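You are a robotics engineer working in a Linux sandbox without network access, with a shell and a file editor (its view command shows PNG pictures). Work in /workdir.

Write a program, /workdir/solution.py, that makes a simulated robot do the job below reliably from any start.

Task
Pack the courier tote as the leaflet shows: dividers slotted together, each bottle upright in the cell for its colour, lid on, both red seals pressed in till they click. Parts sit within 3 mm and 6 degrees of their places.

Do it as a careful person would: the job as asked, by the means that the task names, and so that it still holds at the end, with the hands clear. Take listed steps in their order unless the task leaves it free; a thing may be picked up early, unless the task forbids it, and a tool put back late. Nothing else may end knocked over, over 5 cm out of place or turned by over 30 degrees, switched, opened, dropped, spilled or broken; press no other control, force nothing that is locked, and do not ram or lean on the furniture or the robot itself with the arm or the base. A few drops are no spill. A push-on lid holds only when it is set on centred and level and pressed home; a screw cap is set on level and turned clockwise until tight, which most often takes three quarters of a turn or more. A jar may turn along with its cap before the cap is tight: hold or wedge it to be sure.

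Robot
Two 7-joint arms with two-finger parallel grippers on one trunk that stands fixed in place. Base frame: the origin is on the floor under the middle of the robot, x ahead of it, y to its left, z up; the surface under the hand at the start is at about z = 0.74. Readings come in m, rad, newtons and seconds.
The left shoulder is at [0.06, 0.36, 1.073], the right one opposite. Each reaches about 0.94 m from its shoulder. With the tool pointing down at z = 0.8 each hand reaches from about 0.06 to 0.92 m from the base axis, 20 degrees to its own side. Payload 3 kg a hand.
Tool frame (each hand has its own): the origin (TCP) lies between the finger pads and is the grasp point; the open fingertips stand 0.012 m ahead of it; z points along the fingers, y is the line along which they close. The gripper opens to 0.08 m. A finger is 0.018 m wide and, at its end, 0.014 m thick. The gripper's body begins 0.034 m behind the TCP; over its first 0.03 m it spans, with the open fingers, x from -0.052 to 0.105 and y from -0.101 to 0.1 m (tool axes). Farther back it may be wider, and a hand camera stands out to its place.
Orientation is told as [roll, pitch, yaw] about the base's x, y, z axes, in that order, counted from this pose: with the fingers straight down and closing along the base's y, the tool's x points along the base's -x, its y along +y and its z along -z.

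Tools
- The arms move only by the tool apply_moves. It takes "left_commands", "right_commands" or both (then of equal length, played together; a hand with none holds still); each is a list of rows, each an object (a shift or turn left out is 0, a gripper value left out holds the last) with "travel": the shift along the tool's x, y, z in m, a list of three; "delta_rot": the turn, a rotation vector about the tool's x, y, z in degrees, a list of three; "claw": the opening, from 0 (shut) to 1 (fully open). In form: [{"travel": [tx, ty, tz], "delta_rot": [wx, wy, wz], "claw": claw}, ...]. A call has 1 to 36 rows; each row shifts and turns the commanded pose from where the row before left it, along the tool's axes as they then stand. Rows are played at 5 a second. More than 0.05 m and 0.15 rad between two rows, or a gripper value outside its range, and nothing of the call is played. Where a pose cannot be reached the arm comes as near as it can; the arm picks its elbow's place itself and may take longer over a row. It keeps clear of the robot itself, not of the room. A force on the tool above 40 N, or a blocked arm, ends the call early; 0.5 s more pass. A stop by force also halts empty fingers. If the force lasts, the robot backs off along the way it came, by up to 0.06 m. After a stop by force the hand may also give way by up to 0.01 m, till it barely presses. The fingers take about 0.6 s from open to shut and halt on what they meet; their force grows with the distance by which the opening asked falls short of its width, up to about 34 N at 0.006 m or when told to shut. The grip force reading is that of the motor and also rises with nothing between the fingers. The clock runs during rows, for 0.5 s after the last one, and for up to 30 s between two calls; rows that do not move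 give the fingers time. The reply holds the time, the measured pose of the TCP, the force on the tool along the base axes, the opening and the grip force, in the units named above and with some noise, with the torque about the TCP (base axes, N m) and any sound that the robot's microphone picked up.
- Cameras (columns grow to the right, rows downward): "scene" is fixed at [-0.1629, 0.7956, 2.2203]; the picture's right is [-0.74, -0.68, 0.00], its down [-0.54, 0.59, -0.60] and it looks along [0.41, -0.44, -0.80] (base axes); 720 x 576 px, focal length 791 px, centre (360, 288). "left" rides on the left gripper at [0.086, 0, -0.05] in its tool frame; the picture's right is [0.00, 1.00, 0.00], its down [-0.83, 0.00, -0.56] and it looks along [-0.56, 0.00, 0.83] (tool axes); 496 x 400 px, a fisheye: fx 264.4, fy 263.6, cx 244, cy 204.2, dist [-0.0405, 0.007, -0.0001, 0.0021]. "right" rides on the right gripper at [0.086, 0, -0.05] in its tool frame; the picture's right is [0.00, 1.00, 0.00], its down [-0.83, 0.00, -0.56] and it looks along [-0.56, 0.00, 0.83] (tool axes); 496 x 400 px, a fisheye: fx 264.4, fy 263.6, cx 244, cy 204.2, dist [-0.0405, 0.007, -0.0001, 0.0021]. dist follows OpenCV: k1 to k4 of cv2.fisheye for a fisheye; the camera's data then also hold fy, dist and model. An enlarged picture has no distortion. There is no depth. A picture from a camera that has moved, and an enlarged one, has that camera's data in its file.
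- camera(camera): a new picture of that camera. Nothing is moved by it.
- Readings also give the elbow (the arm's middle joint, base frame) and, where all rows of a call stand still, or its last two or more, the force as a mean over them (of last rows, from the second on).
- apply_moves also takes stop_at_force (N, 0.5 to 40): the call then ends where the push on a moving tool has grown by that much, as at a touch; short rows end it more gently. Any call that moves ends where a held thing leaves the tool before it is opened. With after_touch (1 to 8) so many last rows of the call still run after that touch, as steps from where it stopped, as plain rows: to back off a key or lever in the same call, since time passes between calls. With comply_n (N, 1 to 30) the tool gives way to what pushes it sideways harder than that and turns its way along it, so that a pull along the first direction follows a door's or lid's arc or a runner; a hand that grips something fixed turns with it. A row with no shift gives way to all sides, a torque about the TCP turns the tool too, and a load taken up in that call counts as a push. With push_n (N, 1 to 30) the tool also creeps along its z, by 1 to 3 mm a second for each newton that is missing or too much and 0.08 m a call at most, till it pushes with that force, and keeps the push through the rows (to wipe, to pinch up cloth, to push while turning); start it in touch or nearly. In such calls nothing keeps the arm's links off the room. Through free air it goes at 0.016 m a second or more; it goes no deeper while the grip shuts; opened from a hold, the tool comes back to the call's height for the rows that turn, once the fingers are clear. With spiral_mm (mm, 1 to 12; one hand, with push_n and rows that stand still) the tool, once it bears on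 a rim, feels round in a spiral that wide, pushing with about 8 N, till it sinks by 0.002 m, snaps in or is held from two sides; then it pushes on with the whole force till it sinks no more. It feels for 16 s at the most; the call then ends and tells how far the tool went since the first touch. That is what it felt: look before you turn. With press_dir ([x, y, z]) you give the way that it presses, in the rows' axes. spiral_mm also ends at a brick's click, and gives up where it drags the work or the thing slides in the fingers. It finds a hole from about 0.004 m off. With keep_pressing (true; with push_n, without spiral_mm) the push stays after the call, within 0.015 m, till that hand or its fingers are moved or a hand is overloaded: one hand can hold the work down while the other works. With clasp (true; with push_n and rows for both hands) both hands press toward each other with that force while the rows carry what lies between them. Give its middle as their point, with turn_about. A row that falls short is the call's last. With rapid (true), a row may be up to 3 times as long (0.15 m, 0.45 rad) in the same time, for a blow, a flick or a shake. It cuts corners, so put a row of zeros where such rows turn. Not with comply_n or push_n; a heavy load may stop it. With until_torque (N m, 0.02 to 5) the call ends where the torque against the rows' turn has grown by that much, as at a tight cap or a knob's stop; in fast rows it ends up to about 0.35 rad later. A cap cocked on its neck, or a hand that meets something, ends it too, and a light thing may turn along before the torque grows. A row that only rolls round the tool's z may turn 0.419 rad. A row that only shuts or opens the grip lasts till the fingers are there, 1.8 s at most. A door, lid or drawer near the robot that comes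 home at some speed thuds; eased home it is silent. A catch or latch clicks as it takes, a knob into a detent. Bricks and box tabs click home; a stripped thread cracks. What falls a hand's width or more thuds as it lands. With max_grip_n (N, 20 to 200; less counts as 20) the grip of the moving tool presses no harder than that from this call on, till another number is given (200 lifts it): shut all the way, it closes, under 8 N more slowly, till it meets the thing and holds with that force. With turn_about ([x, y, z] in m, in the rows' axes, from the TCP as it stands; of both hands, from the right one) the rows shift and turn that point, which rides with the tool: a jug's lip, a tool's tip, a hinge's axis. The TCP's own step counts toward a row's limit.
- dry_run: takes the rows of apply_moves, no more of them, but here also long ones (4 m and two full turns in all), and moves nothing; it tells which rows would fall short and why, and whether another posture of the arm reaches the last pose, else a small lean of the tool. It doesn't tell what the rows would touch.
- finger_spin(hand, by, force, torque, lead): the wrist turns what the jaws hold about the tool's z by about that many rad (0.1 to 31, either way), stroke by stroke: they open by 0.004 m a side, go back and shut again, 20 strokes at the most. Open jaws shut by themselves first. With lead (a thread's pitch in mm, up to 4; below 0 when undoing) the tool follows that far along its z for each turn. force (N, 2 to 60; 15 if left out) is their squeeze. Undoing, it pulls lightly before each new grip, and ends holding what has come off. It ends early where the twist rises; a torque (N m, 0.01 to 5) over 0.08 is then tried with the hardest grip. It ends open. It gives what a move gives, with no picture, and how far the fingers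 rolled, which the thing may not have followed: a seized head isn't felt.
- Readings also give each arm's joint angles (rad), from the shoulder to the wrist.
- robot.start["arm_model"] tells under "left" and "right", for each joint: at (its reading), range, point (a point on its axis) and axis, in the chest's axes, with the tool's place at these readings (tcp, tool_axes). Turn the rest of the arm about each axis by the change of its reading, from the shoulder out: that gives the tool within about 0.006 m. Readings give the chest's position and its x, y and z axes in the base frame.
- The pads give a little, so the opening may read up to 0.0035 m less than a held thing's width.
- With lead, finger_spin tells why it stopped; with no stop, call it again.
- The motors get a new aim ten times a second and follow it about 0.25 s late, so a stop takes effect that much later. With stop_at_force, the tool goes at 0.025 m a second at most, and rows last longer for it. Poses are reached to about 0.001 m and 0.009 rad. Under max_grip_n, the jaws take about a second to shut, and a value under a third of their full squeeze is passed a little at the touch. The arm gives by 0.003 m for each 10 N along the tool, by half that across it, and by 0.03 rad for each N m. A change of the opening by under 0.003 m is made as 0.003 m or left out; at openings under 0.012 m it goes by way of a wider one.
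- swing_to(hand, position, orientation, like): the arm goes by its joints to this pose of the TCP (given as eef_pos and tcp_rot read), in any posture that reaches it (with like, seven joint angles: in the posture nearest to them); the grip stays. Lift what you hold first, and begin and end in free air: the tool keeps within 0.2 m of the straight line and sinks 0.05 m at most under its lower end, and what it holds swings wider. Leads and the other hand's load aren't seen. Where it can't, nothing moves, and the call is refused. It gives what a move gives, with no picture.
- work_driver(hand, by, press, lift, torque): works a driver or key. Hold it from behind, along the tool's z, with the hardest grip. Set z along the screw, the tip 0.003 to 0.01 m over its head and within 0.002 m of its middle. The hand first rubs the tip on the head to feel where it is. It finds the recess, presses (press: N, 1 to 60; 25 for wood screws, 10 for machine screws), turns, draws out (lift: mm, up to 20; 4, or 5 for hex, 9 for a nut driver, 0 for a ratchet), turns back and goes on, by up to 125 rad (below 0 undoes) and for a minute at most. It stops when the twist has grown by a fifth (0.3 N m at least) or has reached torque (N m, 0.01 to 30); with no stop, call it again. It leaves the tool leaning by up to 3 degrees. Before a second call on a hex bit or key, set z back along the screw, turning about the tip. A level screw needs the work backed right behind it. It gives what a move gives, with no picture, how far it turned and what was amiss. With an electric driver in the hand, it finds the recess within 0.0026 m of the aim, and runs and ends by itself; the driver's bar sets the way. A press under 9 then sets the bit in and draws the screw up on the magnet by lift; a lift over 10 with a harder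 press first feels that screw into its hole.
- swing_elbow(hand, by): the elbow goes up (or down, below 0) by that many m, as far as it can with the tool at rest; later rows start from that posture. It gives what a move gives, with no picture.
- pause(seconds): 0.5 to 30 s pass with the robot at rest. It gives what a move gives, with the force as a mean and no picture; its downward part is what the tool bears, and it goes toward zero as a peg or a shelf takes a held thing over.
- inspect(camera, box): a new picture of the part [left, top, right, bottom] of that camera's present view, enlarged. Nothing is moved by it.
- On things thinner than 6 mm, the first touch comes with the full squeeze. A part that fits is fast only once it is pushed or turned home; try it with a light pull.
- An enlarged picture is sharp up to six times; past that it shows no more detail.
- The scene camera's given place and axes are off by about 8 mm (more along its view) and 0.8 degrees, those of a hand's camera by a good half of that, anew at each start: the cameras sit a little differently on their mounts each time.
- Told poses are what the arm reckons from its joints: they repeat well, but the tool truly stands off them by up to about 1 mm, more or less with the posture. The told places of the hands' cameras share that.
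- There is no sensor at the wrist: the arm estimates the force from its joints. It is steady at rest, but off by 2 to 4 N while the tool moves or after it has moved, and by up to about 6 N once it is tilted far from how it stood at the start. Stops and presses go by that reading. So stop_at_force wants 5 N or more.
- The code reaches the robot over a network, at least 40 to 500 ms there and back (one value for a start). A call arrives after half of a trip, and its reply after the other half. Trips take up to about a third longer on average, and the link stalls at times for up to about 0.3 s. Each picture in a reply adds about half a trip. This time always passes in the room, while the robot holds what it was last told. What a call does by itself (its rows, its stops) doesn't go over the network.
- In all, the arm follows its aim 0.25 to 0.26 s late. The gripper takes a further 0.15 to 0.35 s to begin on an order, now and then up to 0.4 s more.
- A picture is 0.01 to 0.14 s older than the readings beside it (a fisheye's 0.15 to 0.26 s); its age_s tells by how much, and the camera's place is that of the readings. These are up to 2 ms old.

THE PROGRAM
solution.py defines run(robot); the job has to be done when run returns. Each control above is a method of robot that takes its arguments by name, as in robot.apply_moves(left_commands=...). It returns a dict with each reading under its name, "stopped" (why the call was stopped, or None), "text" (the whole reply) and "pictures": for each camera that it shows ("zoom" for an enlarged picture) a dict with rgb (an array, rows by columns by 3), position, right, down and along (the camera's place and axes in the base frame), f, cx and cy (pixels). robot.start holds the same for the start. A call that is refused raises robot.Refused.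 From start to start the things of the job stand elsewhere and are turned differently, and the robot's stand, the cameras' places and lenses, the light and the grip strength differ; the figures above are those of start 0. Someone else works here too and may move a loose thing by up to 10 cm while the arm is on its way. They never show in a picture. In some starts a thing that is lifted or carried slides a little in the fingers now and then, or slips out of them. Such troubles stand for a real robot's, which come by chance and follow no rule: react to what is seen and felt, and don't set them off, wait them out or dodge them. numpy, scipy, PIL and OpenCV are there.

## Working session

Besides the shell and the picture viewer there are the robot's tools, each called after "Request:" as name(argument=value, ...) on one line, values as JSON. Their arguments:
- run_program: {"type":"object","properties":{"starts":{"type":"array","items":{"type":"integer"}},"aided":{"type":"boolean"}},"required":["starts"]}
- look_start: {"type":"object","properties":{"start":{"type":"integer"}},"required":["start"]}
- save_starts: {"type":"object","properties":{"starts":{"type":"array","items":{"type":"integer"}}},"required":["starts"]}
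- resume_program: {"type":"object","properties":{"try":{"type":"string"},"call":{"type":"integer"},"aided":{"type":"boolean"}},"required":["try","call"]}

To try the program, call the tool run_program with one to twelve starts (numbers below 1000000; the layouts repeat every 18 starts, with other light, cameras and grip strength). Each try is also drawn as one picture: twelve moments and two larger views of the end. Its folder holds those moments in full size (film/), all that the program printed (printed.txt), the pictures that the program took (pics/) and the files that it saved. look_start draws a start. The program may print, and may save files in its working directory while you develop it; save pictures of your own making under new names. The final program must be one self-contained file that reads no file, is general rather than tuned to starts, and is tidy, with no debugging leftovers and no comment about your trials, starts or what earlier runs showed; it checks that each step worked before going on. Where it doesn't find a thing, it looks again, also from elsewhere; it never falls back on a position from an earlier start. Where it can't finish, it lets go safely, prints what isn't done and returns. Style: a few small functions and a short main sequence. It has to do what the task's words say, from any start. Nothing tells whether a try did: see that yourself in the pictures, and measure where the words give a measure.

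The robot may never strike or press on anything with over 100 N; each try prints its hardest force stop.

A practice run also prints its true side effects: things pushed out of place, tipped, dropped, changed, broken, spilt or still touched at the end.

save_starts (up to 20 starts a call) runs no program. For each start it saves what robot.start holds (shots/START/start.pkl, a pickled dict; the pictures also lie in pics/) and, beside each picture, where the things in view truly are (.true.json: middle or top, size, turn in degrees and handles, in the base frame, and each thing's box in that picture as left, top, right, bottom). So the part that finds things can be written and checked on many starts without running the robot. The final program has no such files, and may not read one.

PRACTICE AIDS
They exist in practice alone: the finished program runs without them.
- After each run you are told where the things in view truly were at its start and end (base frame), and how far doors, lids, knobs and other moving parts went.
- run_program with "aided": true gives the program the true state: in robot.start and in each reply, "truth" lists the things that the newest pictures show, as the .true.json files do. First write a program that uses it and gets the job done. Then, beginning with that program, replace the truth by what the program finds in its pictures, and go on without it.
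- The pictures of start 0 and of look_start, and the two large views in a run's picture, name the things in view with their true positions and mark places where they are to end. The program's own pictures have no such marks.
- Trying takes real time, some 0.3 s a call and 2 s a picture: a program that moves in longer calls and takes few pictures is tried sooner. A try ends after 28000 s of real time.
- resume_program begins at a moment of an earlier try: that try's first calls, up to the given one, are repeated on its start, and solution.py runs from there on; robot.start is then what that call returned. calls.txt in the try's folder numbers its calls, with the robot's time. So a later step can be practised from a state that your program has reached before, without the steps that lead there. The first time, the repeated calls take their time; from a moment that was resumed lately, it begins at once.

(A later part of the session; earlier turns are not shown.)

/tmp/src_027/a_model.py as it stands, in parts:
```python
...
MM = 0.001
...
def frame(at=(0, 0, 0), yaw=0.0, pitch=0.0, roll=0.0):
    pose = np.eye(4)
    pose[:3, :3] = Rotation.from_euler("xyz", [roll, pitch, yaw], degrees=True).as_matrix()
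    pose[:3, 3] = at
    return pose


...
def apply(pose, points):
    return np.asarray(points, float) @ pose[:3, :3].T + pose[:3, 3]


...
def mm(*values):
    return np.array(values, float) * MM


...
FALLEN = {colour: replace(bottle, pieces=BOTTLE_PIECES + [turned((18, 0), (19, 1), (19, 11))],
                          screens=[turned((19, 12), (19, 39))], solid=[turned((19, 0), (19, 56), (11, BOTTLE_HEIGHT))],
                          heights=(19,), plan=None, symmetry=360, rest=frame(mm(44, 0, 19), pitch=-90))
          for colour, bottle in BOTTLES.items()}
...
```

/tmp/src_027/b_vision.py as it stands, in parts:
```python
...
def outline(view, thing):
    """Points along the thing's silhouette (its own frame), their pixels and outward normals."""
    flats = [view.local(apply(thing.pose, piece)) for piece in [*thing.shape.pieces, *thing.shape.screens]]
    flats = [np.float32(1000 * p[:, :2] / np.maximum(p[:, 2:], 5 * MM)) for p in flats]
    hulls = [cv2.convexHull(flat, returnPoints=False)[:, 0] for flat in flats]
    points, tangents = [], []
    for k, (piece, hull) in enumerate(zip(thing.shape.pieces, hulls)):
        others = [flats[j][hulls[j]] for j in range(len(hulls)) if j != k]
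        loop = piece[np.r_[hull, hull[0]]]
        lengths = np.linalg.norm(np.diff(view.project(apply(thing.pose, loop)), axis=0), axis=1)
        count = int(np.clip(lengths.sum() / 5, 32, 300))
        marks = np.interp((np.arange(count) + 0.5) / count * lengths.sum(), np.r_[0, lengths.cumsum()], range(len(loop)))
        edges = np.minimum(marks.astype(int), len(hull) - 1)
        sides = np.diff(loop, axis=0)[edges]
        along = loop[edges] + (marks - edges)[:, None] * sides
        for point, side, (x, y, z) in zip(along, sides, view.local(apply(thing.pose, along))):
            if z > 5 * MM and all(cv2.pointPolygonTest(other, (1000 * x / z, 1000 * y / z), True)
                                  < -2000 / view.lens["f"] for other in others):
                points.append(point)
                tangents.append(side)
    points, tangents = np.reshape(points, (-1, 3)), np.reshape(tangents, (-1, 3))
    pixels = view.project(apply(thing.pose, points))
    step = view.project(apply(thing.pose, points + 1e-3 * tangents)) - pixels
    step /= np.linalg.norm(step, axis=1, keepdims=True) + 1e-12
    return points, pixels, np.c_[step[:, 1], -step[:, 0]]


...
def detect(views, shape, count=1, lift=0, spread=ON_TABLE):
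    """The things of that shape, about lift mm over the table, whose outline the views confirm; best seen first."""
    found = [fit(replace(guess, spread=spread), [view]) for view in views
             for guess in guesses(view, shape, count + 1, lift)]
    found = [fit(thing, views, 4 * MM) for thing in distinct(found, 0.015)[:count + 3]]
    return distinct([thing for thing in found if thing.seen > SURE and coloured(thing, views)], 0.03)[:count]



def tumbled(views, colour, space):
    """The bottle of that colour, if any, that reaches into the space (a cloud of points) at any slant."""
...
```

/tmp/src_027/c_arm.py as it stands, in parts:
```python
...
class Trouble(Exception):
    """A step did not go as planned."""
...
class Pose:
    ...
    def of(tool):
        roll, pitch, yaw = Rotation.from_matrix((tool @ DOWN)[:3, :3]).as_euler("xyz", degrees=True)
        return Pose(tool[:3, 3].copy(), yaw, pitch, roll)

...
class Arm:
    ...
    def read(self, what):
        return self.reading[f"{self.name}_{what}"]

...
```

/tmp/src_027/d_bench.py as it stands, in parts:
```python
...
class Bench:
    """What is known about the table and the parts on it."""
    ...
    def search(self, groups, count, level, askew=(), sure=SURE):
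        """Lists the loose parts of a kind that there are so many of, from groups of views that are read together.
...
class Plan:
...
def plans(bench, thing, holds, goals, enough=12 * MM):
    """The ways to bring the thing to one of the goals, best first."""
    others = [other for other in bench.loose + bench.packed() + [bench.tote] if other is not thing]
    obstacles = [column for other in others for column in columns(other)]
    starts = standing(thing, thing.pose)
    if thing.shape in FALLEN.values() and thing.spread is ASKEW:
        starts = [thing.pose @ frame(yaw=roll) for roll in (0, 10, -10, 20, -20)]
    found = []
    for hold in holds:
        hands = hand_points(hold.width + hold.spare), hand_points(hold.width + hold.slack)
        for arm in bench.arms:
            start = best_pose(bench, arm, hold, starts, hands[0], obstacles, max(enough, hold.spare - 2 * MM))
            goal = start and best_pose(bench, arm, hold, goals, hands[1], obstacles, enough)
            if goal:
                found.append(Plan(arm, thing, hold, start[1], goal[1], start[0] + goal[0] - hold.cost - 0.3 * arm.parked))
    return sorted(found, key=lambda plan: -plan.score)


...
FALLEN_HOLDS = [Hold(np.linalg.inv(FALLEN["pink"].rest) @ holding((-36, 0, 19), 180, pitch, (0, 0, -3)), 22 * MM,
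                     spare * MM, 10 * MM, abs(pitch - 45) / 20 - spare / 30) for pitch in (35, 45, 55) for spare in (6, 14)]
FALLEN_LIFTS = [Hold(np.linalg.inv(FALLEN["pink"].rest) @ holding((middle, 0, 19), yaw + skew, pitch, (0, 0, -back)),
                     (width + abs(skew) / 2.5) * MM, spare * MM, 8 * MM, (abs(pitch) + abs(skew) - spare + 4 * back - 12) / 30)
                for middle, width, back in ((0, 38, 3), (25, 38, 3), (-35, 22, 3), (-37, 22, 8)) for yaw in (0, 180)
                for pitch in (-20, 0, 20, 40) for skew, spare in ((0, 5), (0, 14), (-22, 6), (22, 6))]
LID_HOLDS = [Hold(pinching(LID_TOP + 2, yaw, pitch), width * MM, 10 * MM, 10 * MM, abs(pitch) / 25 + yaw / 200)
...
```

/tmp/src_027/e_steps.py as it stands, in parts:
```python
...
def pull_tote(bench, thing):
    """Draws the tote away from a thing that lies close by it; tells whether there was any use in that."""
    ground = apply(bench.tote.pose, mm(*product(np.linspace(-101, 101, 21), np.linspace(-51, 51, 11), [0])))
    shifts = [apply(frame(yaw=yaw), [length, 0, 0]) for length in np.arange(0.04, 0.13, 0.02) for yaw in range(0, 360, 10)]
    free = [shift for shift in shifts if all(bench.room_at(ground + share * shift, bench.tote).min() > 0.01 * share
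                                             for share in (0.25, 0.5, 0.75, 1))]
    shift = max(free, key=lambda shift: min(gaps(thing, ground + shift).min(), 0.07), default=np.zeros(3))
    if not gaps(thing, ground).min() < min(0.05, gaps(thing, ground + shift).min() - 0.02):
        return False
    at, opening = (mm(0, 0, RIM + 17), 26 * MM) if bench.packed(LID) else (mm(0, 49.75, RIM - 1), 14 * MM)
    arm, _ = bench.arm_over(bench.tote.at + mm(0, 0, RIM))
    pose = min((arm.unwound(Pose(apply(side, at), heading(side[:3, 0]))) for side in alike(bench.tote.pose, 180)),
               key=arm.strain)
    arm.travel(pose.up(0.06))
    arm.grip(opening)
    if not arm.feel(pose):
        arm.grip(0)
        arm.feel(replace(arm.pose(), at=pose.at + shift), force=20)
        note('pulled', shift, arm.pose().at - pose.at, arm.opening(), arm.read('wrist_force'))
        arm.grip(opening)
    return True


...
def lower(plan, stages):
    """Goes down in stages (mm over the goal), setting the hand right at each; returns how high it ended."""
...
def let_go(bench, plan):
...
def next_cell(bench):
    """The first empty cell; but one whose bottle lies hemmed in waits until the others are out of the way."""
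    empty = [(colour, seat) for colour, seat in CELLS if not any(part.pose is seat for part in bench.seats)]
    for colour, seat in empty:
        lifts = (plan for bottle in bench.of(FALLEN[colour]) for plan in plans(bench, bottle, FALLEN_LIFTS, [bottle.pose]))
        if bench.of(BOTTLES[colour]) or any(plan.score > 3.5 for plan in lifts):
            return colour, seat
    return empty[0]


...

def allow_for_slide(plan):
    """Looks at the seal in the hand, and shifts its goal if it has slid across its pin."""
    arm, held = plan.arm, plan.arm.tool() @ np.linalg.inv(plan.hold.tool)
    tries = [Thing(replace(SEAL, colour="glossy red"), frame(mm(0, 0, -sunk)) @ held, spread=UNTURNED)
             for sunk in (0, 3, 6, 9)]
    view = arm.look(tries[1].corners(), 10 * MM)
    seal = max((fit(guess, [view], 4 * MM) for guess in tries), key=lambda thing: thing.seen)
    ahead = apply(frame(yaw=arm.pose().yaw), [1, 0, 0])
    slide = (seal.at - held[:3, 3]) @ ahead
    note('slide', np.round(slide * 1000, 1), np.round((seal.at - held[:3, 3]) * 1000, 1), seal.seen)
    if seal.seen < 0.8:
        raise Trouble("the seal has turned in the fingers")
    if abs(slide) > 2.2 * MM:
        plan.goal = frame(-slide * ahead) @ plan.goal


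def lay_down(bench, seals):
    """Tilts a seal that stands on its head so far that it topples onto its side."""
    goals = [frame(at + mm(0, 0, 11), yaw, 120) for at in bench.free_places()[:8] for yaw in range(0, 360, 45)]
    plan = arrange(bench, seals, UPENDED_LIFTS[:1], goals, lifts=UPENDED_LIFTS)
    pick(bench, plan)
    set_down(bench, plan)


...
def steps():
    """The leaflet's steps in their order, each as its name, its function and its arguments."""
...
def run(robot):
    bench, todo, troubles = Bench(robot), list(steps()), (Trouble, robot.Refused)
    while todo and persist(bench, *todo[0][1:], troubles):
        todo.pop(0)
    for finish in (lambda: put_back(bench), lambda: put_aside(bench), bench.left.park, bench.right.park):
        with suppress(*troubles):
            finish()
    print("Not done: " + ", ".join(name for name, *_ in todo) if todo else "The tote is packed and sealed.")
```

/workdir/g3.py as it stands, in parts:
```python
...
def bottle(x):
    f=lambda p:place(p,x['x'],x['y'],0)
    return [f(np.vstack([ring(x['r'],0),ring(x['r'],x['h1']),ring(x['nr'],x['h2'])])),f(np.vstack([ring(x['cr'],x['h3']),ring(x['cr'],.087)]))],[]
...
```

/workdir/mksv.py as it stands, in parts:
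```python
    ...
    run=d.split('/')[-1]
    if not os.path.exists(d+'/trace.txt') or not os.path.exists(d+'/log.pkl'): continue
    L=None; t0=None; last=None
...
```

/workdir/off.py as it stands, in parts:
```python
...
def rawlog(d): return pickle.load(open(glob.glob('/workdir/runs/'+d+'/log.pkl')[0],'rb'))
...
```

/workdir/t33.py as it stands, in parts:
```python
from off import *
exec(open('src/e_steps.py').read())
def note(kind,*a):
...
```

View /workdir/runs/027_start63/film.png

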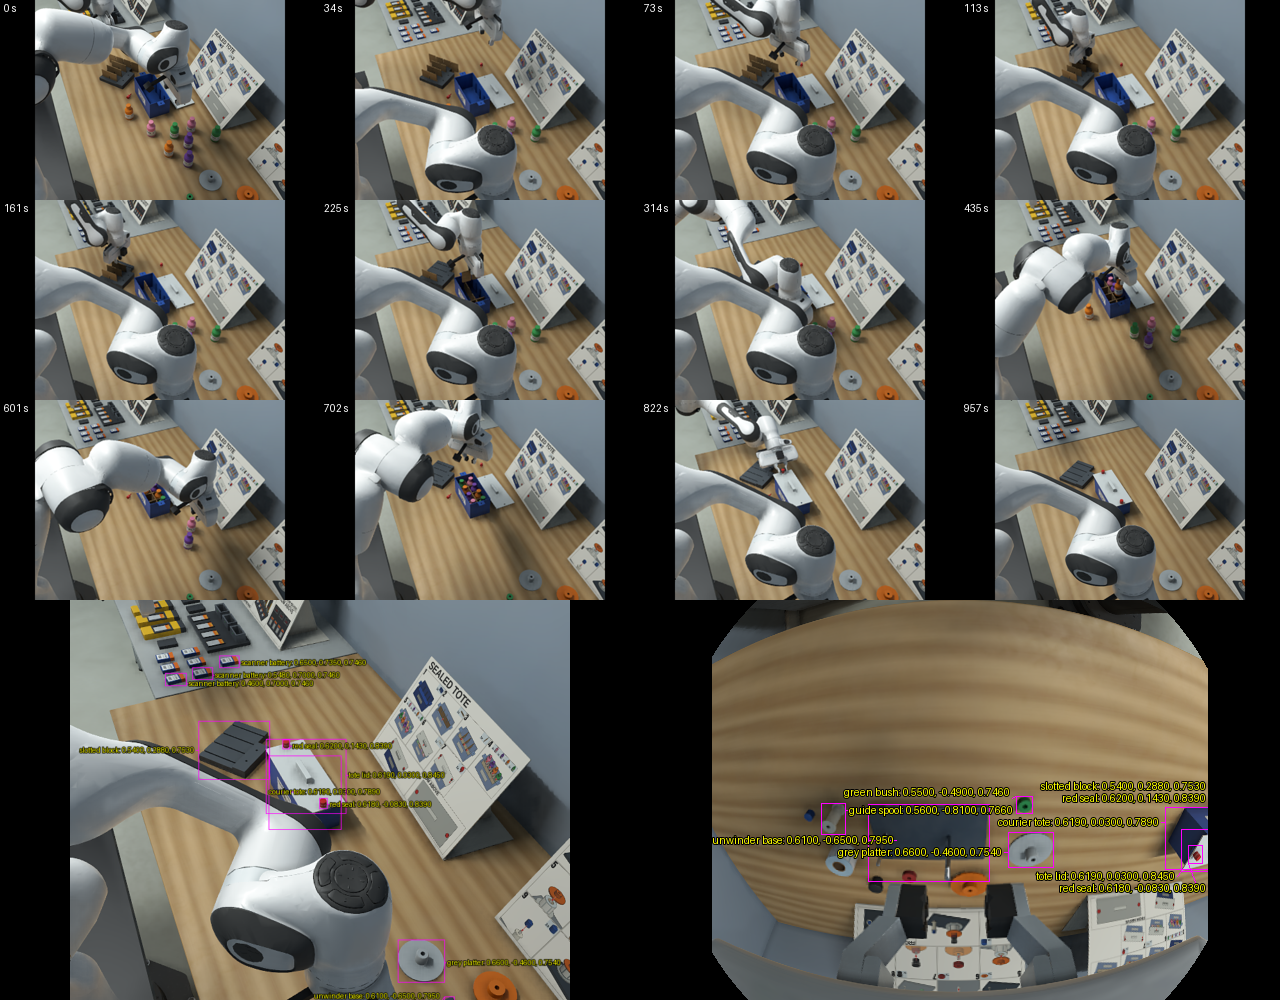

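```bash
cd /workdir && python3 - <<'E'
p='src/e_steps.py'; s=open(p).read()
s=s.replace('''    allow_for_slide(plan)
    if lower(plan, (26, 15, 0)) > 6 * MM:
        raise Trouble("the seal did not go in")
    let_go(bench, plan)
''','''    allow_for_slide(plan)
    aims = [frame(shift) @ plan.goal for shift in mm((0, 0, 0), (1.2, 0, 0), (-1.2, 0, 0), (0, 1.2, 0), (0, -1.2, 0))]
    for plan.goal in aims:
        if lower(plan, (26, 15, 0)) < 6 * MM:
            return let_go(bench, plan)
    raise Trouble("the seal did not go in")
''')
open(p,'w').write(s)
E
cat sheet.py | head -30; ls shots | tr '\n' ' '; python3 -c "import pyflakes; print('pyflakes')"; python3 -c "import pycodestyle"; awk 'length>120{print FILENAME": "FNR": "length}' src/[a-e]_*.py
```

```text
import sys
from PIL import Image, ImageDraw
out,cols,sz=sys.argv[1],int(sys.argv[2]),float(sys.argv[3]); fs=sys.argv[4:]
ims=[Image.open(f).convert('RGB') for f in fs]
if sz>10: ims=[i.resize((int(sz),int(i.height*sz/i.width)),Image.LANCZOS) for i in ims]
else: ims=[i.resize((int(i.width*sz),int(i.height*sz)),Image.LANCZOS) for i in ims]
w=max(i.width for i in ims);h=max(i.height for i in ims)
S=Image.new('RGB',(w*cols,h*((len(ims)+cols-1)//cols)))
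for k,i in enumerate(ims):
    ImageDraw.Draw(i).text((3,3),fs[k].split('/')[-1],fill=(255,255,0)); S.paste(i,(k%cols*w,k//cols*h))
S.save(out)
0 1 10 11 12 13 14 15 16 17 2 3 4 5 6 7 8 9 src/b_vision.py: 105: 121
src/d_bench.py: 294: 122
src/d_bench.py: 314: 124
src/d_bench.py: 316: 127
src/e_steps.py: 68: 123
src/e_steps.py: 295: 123
src/e_steps.py: 439: 125Traceback (most recent call last):
  File "<string>", line 1, in <module>
    import pyflakes; print('pyflakes')
    ^^^^^^^^^^^^^^^
ModuleNotFoundError: No module named 'pyflakes'
Traceback (most recent call last):
  File "<string>", line 1, in <module>
    import pycodestyle
ModuleNotFoundError: No module named 'pycodestyle'
```

```bash
cd /workdir && python3 - <<'E'
p='src/e_steps.py'; s=open(p).read()
s=s.replace('''    aims = [frame(shift) @ plan.goal for shift in mm((0, 0, 0), (1.2, 0, 0), (-1.2, 0, 0), (0, 1.2, 0), (0, -1.2, 0))]
    for plan.goal in aims:
        if lower(plan, (26, 15, 0)) < 6 * MM:
            return let_go(bench, plan)
    raise Trouble("the seal did not go in")
''','''    find_hole(plan)
    let_go(bench, plan)
''')
s=s.replace('''def lay_down(bench, seals):''','''def find_hole(plan):
    """Lowers the seal's pin into its hole; where it meets the rim, tries again a little to each side."""
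    aim = plan.goal
    for x, y in ((0, 0), (1.2, 0), (-1.2, 0), (0, 1.2), (0, -1.2)):
        plan.goal = frame(mm(x, y, 0)) @ aim
        if lower(plan, (26, 15, 0)) < 6 * MM:
            return
    raise Trouble("the seal did not go in")


def lay_down(bench, seals):''')
open(p,'w').write(s)
E
ls shots/3 shots/3/pics; cat off.py | head -40
```

```text
shots/3:
pics
start.pkl

shots/3/pics:
000_left.json
000_left.png
000_left.true.json
000_right.json
000_right.png
000_right.true.json
000_scene.json
000_scene.png
000_scene.true.json
import pickle,glob,json,time,sys,os
exec(''.join(open('/workdir/src/'+f).read() for f in ('a_model.py','b_vision.py','c_arm.py','d_bench.py')))
class FA:
    def __init__(s,n): s.name=n; s.wood=None; s.mount=np.zeros(6)
    def tool(s): return s.t
    def opening(s): return s.o
def rawlog(d): return pickle.load(open(glob.glob('/workdir/runs/'+d+'/log.pkl')[0],'rb'))
def mkview(e,a=None,n=0):
    if a is None: a=FA(e['hand']); a.mount=e['mount']; a.wood=e['wood']
    a.t,a.o=e['tool'],e['opening']
    v=View(dict(e['pic'],rgb=cv2.imdecode(e['pic']['rgb'],1)),a); v.tag=e['tag']; v.n=n; return v
def load(d,upto=None):
    arms={h:FA(h) for h in('left','right')}
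    return [mkview(e,arms[e['hand']],n) for n,e in enumerate(rawlog(d)[:upto])],arms
PAL=np.uint8([[120,90,50],[200,200,200],[170,170,170],[0,0,255],[60,60,255],[255,0,0],[0,255,0],[255,160,0],[140,0,200],[160,40,200],[255,140,200]])
def draw(v,things=(),kinds=False,label=''):
    im=(PAL[v.kind] if kinds else np.uint8(255*(v.lens['rgb']/255)**0.8))[...,::-1].copy(); im[v.hidden>0]//=2
    for t in things:
        pts,px,n=outline(v,t); sh,f=find_edges(v,v.mask(t.shape.colour),px,n,4)
        for p,nn,s,ff in zip(px,n,sh,f):
            if np.abs(p).max()>2000: continue
            cv2.circle(im,tuple(np.int32(p*16)),12,(0,255,255) if ff else (0,0,255),-1,cv2.LINE_AA,4)
            if ff: cv2.line(im,tuple(np.int32(p*16)),tuple(np.int32((p+nn*s*10)*16)),(0,255,0),1,cv2.LINE_AA,4)
    cv2.putText(im,'%s %s %s'%(v.n,v.arm.name[0],label),(3,14),0,0.5,(255,255,255))
    return cv2.copyMakeBorder(im,0,496-im.shape[0],0,0,0)
def sheet(ims,f='/workdir/v/a.png',cols=4,sc=1):
    ims=list(ims)
    while len(ims)%cols: ims.append(ims[0]*0)
    cv2.imwrite(f,cv2.resize(np.vstack([np.hstack(ims[k:k+cols]) for k in range(0,len(ims),cols)]),None,fx=sc,fy=sc,interpolation=cv2.INTER_AREA))
def truth(s):
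    T={}
    for c in ['scene','left','right']:
        for t in json.load(open(f'/workdir/shots/{s%18}/pics/000_{c}.true.json'))['things']: T[(t['name'],tuple(t['centre']))]=t
    return list(T.values())
class FR:
    def __init__(s,st): s.start=pickle.load(open(f'/workdir/shots/{st%18}/start.pkl','rb'))
def rebench(run):
    s=int(run.split('start')[1]); L=rawlog(run); b=Bench(FR(s)); arms={h:FA(h) for h in('left','right')}
    n=next((k for k,e in enumerate(L) if e['tag']!='survey'),len(L)); vs=[mkview(e,arms[e['hand']],k) for k,e in enumerate(L[:n])]
    sv=[v for v in vs if 'dist' in v.lens][:6]
```

```bash
cd /workdir && python3 - <<'E'
from off import *
ims=[]
for d in sorted(glob.glob('runs/027_start*')):
    L=rawlog(d.split('/')[-1]); vs=[e for e in L if 'dist' in e['pic'] and e['tag']=='survey']
    im=cv2.imdecode(vs[5]['pic']['rgb'],1)[...,::-1]
    ims.append(np.uint8(255*(im/255)**0.8)[::1][150:400,80:420].copy()); cv2.putText(ims[-1],d[-2:],(3,14),0,0.5,(0,255,255))
cv2.imwrite('v/a.png',np.vstack([np.hstack(ims[k:k+4]) for k in range(0,12,4)]))
E
```

```text
(no output)
```

View /workdir/v/a.png

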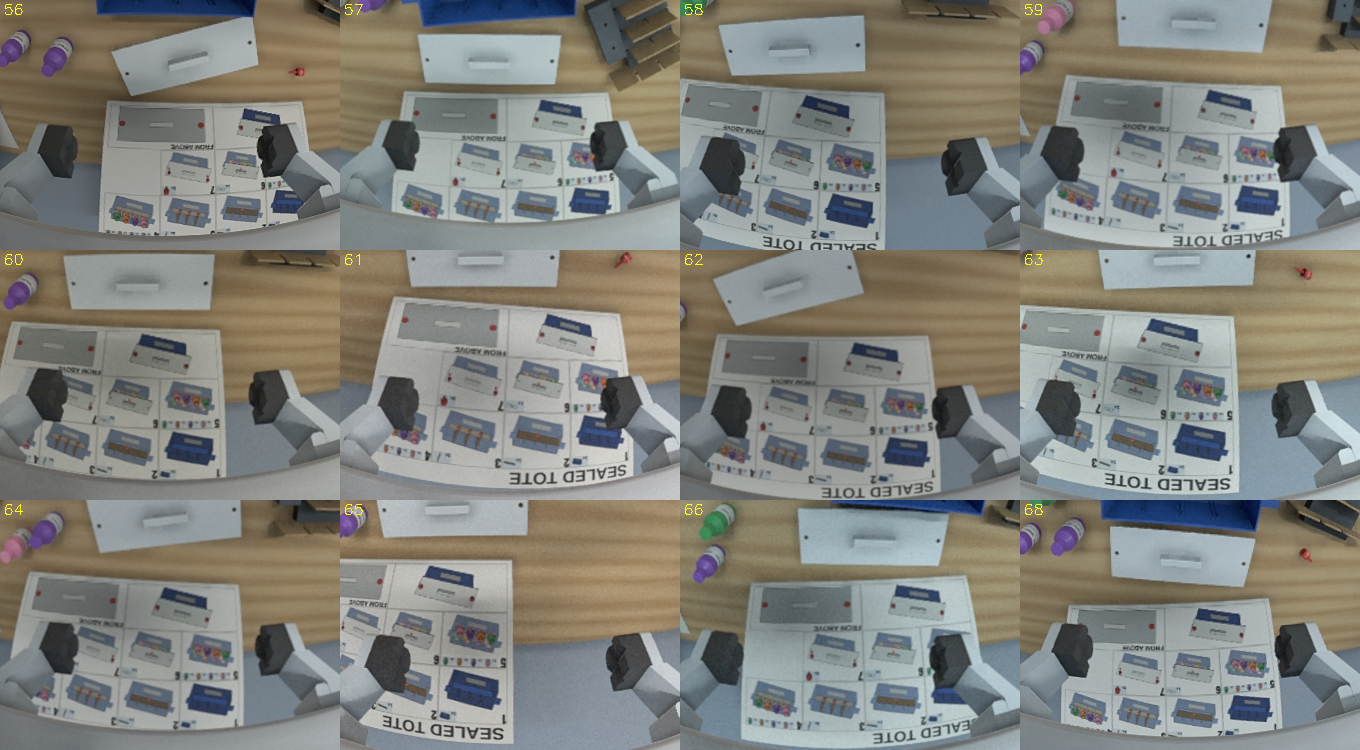

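```bash
cd /workdir && for r in 007 008 009 010 011 012 013 014 015 027; do n=$(ls -d runs/${r}_start* 2>/dev/null | wc -l); echo "run $r: $n starts; gripped $(cat runs/${r}_start*/trace.txt 2>/dev/null | grep -c gripped); left-tool: $(grep -c 'left the tool' runs/${r}_start*/trace.txt 2>/dev/null | grep -v ':0' | sed 's/runs\/..._start//; s/\/trace.txt//' | tr '\n' ' ')"; done; grep -h -B3 "left the tool" runs/0[01]*/trace.txt | grep gripped | sed 's/.*TRUE //; s/ \[.*//' | sort | uniq -c; cat runs/0[01]*/trace.txt runs/027*/trace.txt | grep gripped | sed 's/.*TRUE //; s/ \[.*//' | grep -v gripped | sort | uniq -c
```

```text
run 007: 3 starts; gripped 3; left-tool: 
run 008: 3 starts; gripped 19; left-tool: 
run 009: 8 starts; gripped 76; left-tool: 
run 010: 12 starts; gripped 167; left-tool: 25:1 29:1 30:1 35:2 
run 011: 12 starts; gripped 206; left-tool: 20:2 23:1 25:1 29:1 30:1 35:3 
run 012: 1 starts; gripped 0; left-tool: 
run 013: 1 starts; gripped 0; left-tool: 
run 014: 12 starts; gripped 196; left-tool: 24:1 37:2 40:4 44:1 51:1 
run 015: 12 starts; gripped 220; left-tool: 36:1 37:1 40:2 44:2 51:2 52:1 
run 027: 12 starts; gripped 199; left-tool: 
      6 green bottle
      7 orange bottle
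      8 pink bottle
      7 purple bottle
      2 red seal
      1 tote lid
    137 green bottle
     72 long divider
    135 orange bottle
    139 pink bottle
    137 purple bottle
    210 red seal
    208 short divider
     57 tote lid
```

```bash
cd /workdir && diff /tmp/src_015/c_arm.py src/c_arm.py | head -60; diff <(sed -n '/^def grasp/,/^def bring/p' /tmp/src_015/e_steps.py) <(sed -n '/^def grasp/,/^def bring/p' src/e_steps.py); grep BOTTLE_HOLDS -A1 /tmp/src_015/d_bench.py | head -4; python3 - <<'E'
import glob,re,numpy as np
for run in ('015','027'):
  for d in sorted(glob.glob('/workdir/runs/%s_start*'%run)):
    o=[]
    for l in open(d+'/trace.txt'):
        m=re.search(r'brought.*expect (\[.*?\]) top (\S+) TRUE (.*?) \[.*z \[(\S+), (\S+)\]',l)
        if m: o.append('%.0f'%(float(m[5])*1000-float(m[2])))
    print(d[-11:],' '.join(o))
E
```

```text
54c54
<     STRETCH, YAW_RANGE = (0.22, 0.714), 148
---
>     UPPER_ARM, FOREARM, STRETCH, YAW_RANGE = 0.327, 0.393, (0.22, 0.714), 148
87a88,95
>     def bend(self, pose):
>         """The sine of the angle by which the hand is bent down from the forearm's line, with the elbow up."""
>         span = self.wrist(pose)[0] - self.shoulder
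>         length = np.linalg.norm(span)
>         corner = (length ** 2 + self.FOREARM ** 2 - self.UPPER_ARM ** 2) / (2 * length * self.FOREARM)
>         slope = np.degrees(np.arccos(min(corner, 1.0)) - np.arcsin(span[2] / length)) + 12
>         return -pose.tool()[:3, 2] @ frame(yaw=heading(span), pitch=slope)[:3, 2]
> 
97,98c105,107
<         return (self.STRETCH[0] < self.stretch(pose) < self.STRETCH[1]
<                 and abs(pose.yaw - self.middle_yaw(pose.at)) < self.YAW_RANGE)
---
>         return (self.STRETCH[0] < self.stretch(pose) < self.STRETCH[1] and self.bend(pose) > -0.4
>                 and abs(pose.yaw - self.middle_yaw(pose.at)) < self.YAW_RANGE
>                 and np.linalg.norm((self.wrist(pose)[0] - self.other.shoulder)[:2]) > 0.25)
103c112,113
<         return max(0.0, stretch - 0.66, 0.36 - stretch) / 0.05 + max(0.0, twist - 60) / 200
---
>         return (max(0.0, stretch - 0.66, 0.36 - stretch) / 0.05 + max(0.0, twist - 60) / 200
>                 + max(0.0, 0.15 - self.bend(pose)) * 1.5)
155c165
<         """Goes to the goal over everything that stands on the table; starts afresh if the joints wind up."""
---
>         """Goes to the goal over everything that stands on the table; starts afresh if it falls short."""
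159c169
<         if not stopped and (self.wound_up() or self.misses(goal)):
---
>         if not stopped and self.misses(goal):
194c204,205
<         for lean in sorted(range(-40, 41, 5), key=lambda lean: abs(lean - pitch)):
---
>         leans = sorted(range(-40, 41, 5), key=lambda lean: abs(lean - pitch))
>         for way, lean in product(yaw + np.array([0, 30, -30, 60, -60, 90, -90]), leans):
196,198c207,209
<             camera = apply(frame(target, yaw), [-ahead, 0, height])
<             pose = self.unwound(Pose(camera - apply(frame(yaw=yaw, pitch=lean) @ DOWN, self.CAMERA), yaw, lean))
<             if self.reaches(pose) and 0.26 < self.stretch(pose) < 0.69:
---
>             camera = apply(frame(target, way), [-ahead, 0, height])
>             pose = self.unwound(Pose(camera - apply(frame(yaw=way, pitch=lean) @ DOWN, self.CAMERA), way, lean))
>             if self.reaches(pose) and 0.26 < self.stretch(pose) < 0.69 and self.bend(pose) > 0.1:
3a4
>     sure = 0.3 if thing.spread is ASKEW else SURE       # what lies askew is partly hidden by what it leans on
5c6
<     plan.start = measure(guide or thing, views) @ plan.start
---
>     plan.start = measure(guide or thing, views, sure) @ plan.start
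9c10
<         plan.start = measure(thing, views + [arm.look(thing.corners())]) @ plan.start
---
>         plan.start = measure(thing, views + [arm.look(thing.corners())], sure) @ plan.start
BOTTLE_HOLDS = [Hold(holding((0, 0, BOTTLE_HEIGHT - 6), 0, pitch, (off, 0, -8)), 22 * MM, 14 * MM, 2 * MM,
                     abs(pitch) / 20 + abs(off) / 15) for pitch in (0, -10, 10, -18, 20) for off in (0, -5, 5)]
CELL_HOLDS = [replace(hold, spare=4 * MM) for hold in BOTTLE_HOLDS]
FALLEN_HOLDS = [Hold(np.linalg.inv(FALLEN["pink"].rest) @ holding((-36, 0, 19), 180, pitch, (0, 0, -3)), 22 * MM,
015_start20 0 -5 0 0 0 0 0 0 -4 0 -0 1 0 1 -0 0 0
015_start24 -0 0 0 0 0 -0 -4 -0 0 0 1 -0 0 2 -0 1 -0
015_start30 -4 0 -0 -0 -0 0 1 -0 0 0 0 1 1 -0 -0
015_start36 -0 0 0 0 1 1 0 0 -0 0 0 0 1 1 -2 1 0 0
015_start37 -7 0 -0 -1 0 -2 1 0 0 1 7 8 -5 1 -0 -9 0 -0 1
015_start40 0 -3 -0 0 -2 -0 1 0 1 0 -4 -6 0 1 -1 1
015_start44 -1 1 -0 -6 0 0 1 0 1 1 -2 -0 -0 -0 1 0 -0
015_start51 0 -0 0 -0 -2 0 -0 0 0 0 0 -6 1 0 1 -0 0 0
015_start52 0 -0 -0 -4 1 0 -0 -3 0 0 0 1 1 0 -0 2 1
015_start53 0 -0 0 0 1 0 0 -0 0 -1 0 -0 0 1 -1 0 0
015_start54 -0 0 1 -0 0 0 -0 -0 -0 1 -0 0 0 1 -0 0 -0
015_start55 0 -0 -0 0 -0 0 1 1 0 1 1 -0 2 0 1 1
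027_start56 0 -0 -0 0 1 0 1 0 1 0 1 0 0 0 0 -0 0
027_start57 -0 -4 -7 -0 -0 1 -5 -0 1 0 -1 1 -0 1 -0 -0
027_start58 0 -0 -0 0 0 -2 -1 0 -0 0 1 -0 0 0 -3 2 -0
027_start59 -0 -0 -0 0 -0 0 0 0 0 1 0 0 1 1 1
027_start60 0 0 0 0 0 -0 1 0 0 0 0 -0 2 0 0 1 0
027_start61 0 0 0 0 0 0 -0 1 -0 1 0 1 0 1 1 -1 1 -1
027_start62 -1 -0 0 0 1 0 1 -0 -0 0 1 -0 1 0 -0 0
027_start63 0 0 1 -0 0 0 -0 -0 0 0 0 0 1 0 2 0
027_start64 0 0 0 -0 -0 0 -0 1 -0 0 1 1 0 1 1 1 1 2 1 2 1
027_start65 0 -4 0 -3 0 0 1 1 -0 -3 -0 1 0 0 1 0 1
027_start66 -1 0 0 0 0 0 0 0 0 -3 1 0 1 -0 1
027_start68 -1 0 -0 1 -0 0 0 0 1 0 0 1 -0 0 0 0 1
```

```bash
cd /workdir && python3 - <<'E'
def sub(p,*pairs):
    s=open(p).read()
    for a,b in pairs:
        assert s.count(a)==1,(p,a,s.count(a)); s=s.replace(a,b)
    open(p,'w').write(s)
sub('src/b_vision.py',
('''        count = int(np.clip(lengths.sum() / 5, 32, 300))
        marks = np.interp((np.arange(count) + 0.5) / count * lengths.sum(), np.r_[0, lengths.cumsum()], range(len(loop)))
''','''        count, run = int(np.clip(lengths.sum() / 5, 32, 300)), np.r_[0, lengths.cumsum()]
        marks = np.interp((np.arange(count) + 0.5) / count * run[-1], run, range(len(loop)))
'''.replace(' run',' path').replace('path[','path[')),
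('''[:count]



def tumbled''','''[:count]


def tumbled'''))
sub('src/d_bench.py',
('''                found.append(Plan(arm, thing, hold, start[1], goal[1], start[0] + goal[0] - hold.cost - 0.3 * arm.parked))
''','''                score = start[0] + goal[0] - hold.cost - 0.3 * arm.parked
                found.append(Plan(arm, thing, hold, start[1], goal[1], score))
'''),
('''                     spare * MM, 10 * MM, abs(pitch - 45) / 20 - spare / 30) for pitch in (35, 45, 55) for spare in (6, 14)]
''','''                     spare * MM, 10 * MM, abs(pitch - 45) / 20 - spare / 30)
                for pitch in (35, 45, 55) for spare in (6, 14)]
'''),
('''                     (width + abs(skew) / 2.5) * MM, spare * MM, 8 * MM, (abs(pitch) + abs(skew) - spare + 4 * back - 12) / 30)
''','''                     (width + abs(skew) / 2.5) * MM, spare * MM, 8 * MM,
                     (abs(pitch) + abs(skew) - spare + 4 * back - 12) / 30)
'''))
sub('src/e_steps.py',
('''    shifts = [apply(frame(yaw=yaw), [length, 0, 0]) for length in np.arange(0.04, 0.13, 0.02) for yaw in range(0, 360, 10)]
''','''    shifts = [apply(frame(yaw=yaw), mm(length, 0, 0)) for length in range(40, 130, 20) for yaw in range(0, 360, 10)]
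'''),
('''        lifts = (plan for bottle in bench.of(FALLEN[colour]) for plan in plans(bench, bottle, FALLEN_LIFTS, [bottle.pose]))
''','''        lifts = (plan for bottle in bench.of(FALLEN[colour])
                 for plan in plans(bench, bottle, FALLEN_LIFTS, [bottle.pose]))
'''),
('''    bench, todo, troubles = Bench(robot), list(steps()), (Trouble, robot.Refused)
''','''    bench, todo = Bench(robot), list(steps())
    troubles = (Trouble, robot.Refused, ValueError)     # the last is raised by a fit to a picture that shows too little
'''))
E
sed -n 100,108p src/b_vision.py
cat > mkfinal.py <<'E'
import ast,re,sys,builtins
parts=[open('/workdir/src/'+f).read().strip('\n') for f in('a_model.py','b_vision.py','c_arm.py','d_bench.py','e_steps.py')]
s='\n\n\n'.join(parts)+'\n'
s=re.sub(r'^ *note\(.*\n','',s,flags=re.M)
open('/workdir/solution.py','w').write(s)
t=ast.parse(s)
used={n.id for n in ast.walk(t) if isinstance(n,ast.Name) and isinstance(n.ctx,ast.Load)}|{n.attr for n in ast.walk(t) if isinstance(n,ast.Attribute) and isinstance(n.ctx,ast.Load)}
defd={n.name for n in ast.walk(t) if isinstance(n,(ast.FunctionDef,ast.ClassDef))}|{n.id for n in ast.walk(t) if isinstance(n,ast.Name) and isinstance(n.ctx,ast.Store)}|{a.asname or a.name for n in ast.walk(t) if isinstance(n,(ast.Import,ast.ImportFrom)) for a in n.names}|{n.attr for n in ast.walk(t) if isinstance(n,ast.Attribute) and isinstance(n.ctx,ast.Store)}
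args={n.arg for n in ast.walk(t) if isinstance(n,ast.arg)}|{n.name for n in ast.walk(t) if isinstance(n,ast.ExceptHandler)}
print('unused',sorted(defd-used)); print('undefined',sorted({n.id for n in ast.walk(t) if isinstance(n,ast.Name)}-defd-args-set(dir(builtins))))
for f in ast.walk(t):
    if isinstance(f,ast.FunctionDef):
        u={n.id for n in ast.walk(f) if isinstance(n,ast.Name) and isinstance(n.ctx,ast.Load)}
        d={a.arg for a in f.args.args}|{n.id for n in ast.walk(f) if isinstance(n,ast.Name) and isinstance(n.ctx,ast.Store)}
        if d-u-{'_','self'}: print(f.name,d-u-{'_','self'})
        if f.end_lineno-f.lineno>24: print('long',f.name,f.end_lineno-f.lineno+1)
print(len(s.split('\n')),'lines; long:',[k+1 for k,l in enumerate(s.split('\n')) if len(l)>120])
E
python3 mkfinal.py; grep -n "note\b\|note(\|open(\|truth\|pickle" solution.py
```

```text
    for k, (piece, hull) in enumerate(zip(thing.shape.pieces, hulls)):
        others = [flats[j][hulls[j]] for j in range(len(hulls)) if j != k]
        loop = piece[np.r_[hull, hull[0]]]
        lengths = np.linalg.norm(np.diff(view.project(apply(thing.pose, loop)), axis=0), axis=1)
        count, path = int(np.clip(lengths.sum() / 5, 32, 300)), np.r_[0, lengths.cumsum()]
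        marks = np.interp((np.arange(count) + 0.5) / count * path[-1], path, range(len(loop)))
        edges = np.minimum(marks.astype(int), len(hull) - 1)
        sides = np.diff(loop, axis=0)[edges]
        along = loop[edges] + (marks - edges)[:, None] * sides
unused ['_', '__init__', 'run']
undefined []
long fit 32
1435 lines; long: []
```

```bash
cd /workdir && cp solution.py /tmp/final_028.py && rm -rf /tmp/src_028 && cp -r src /tmp/src_028
```

```text
(no output)
```

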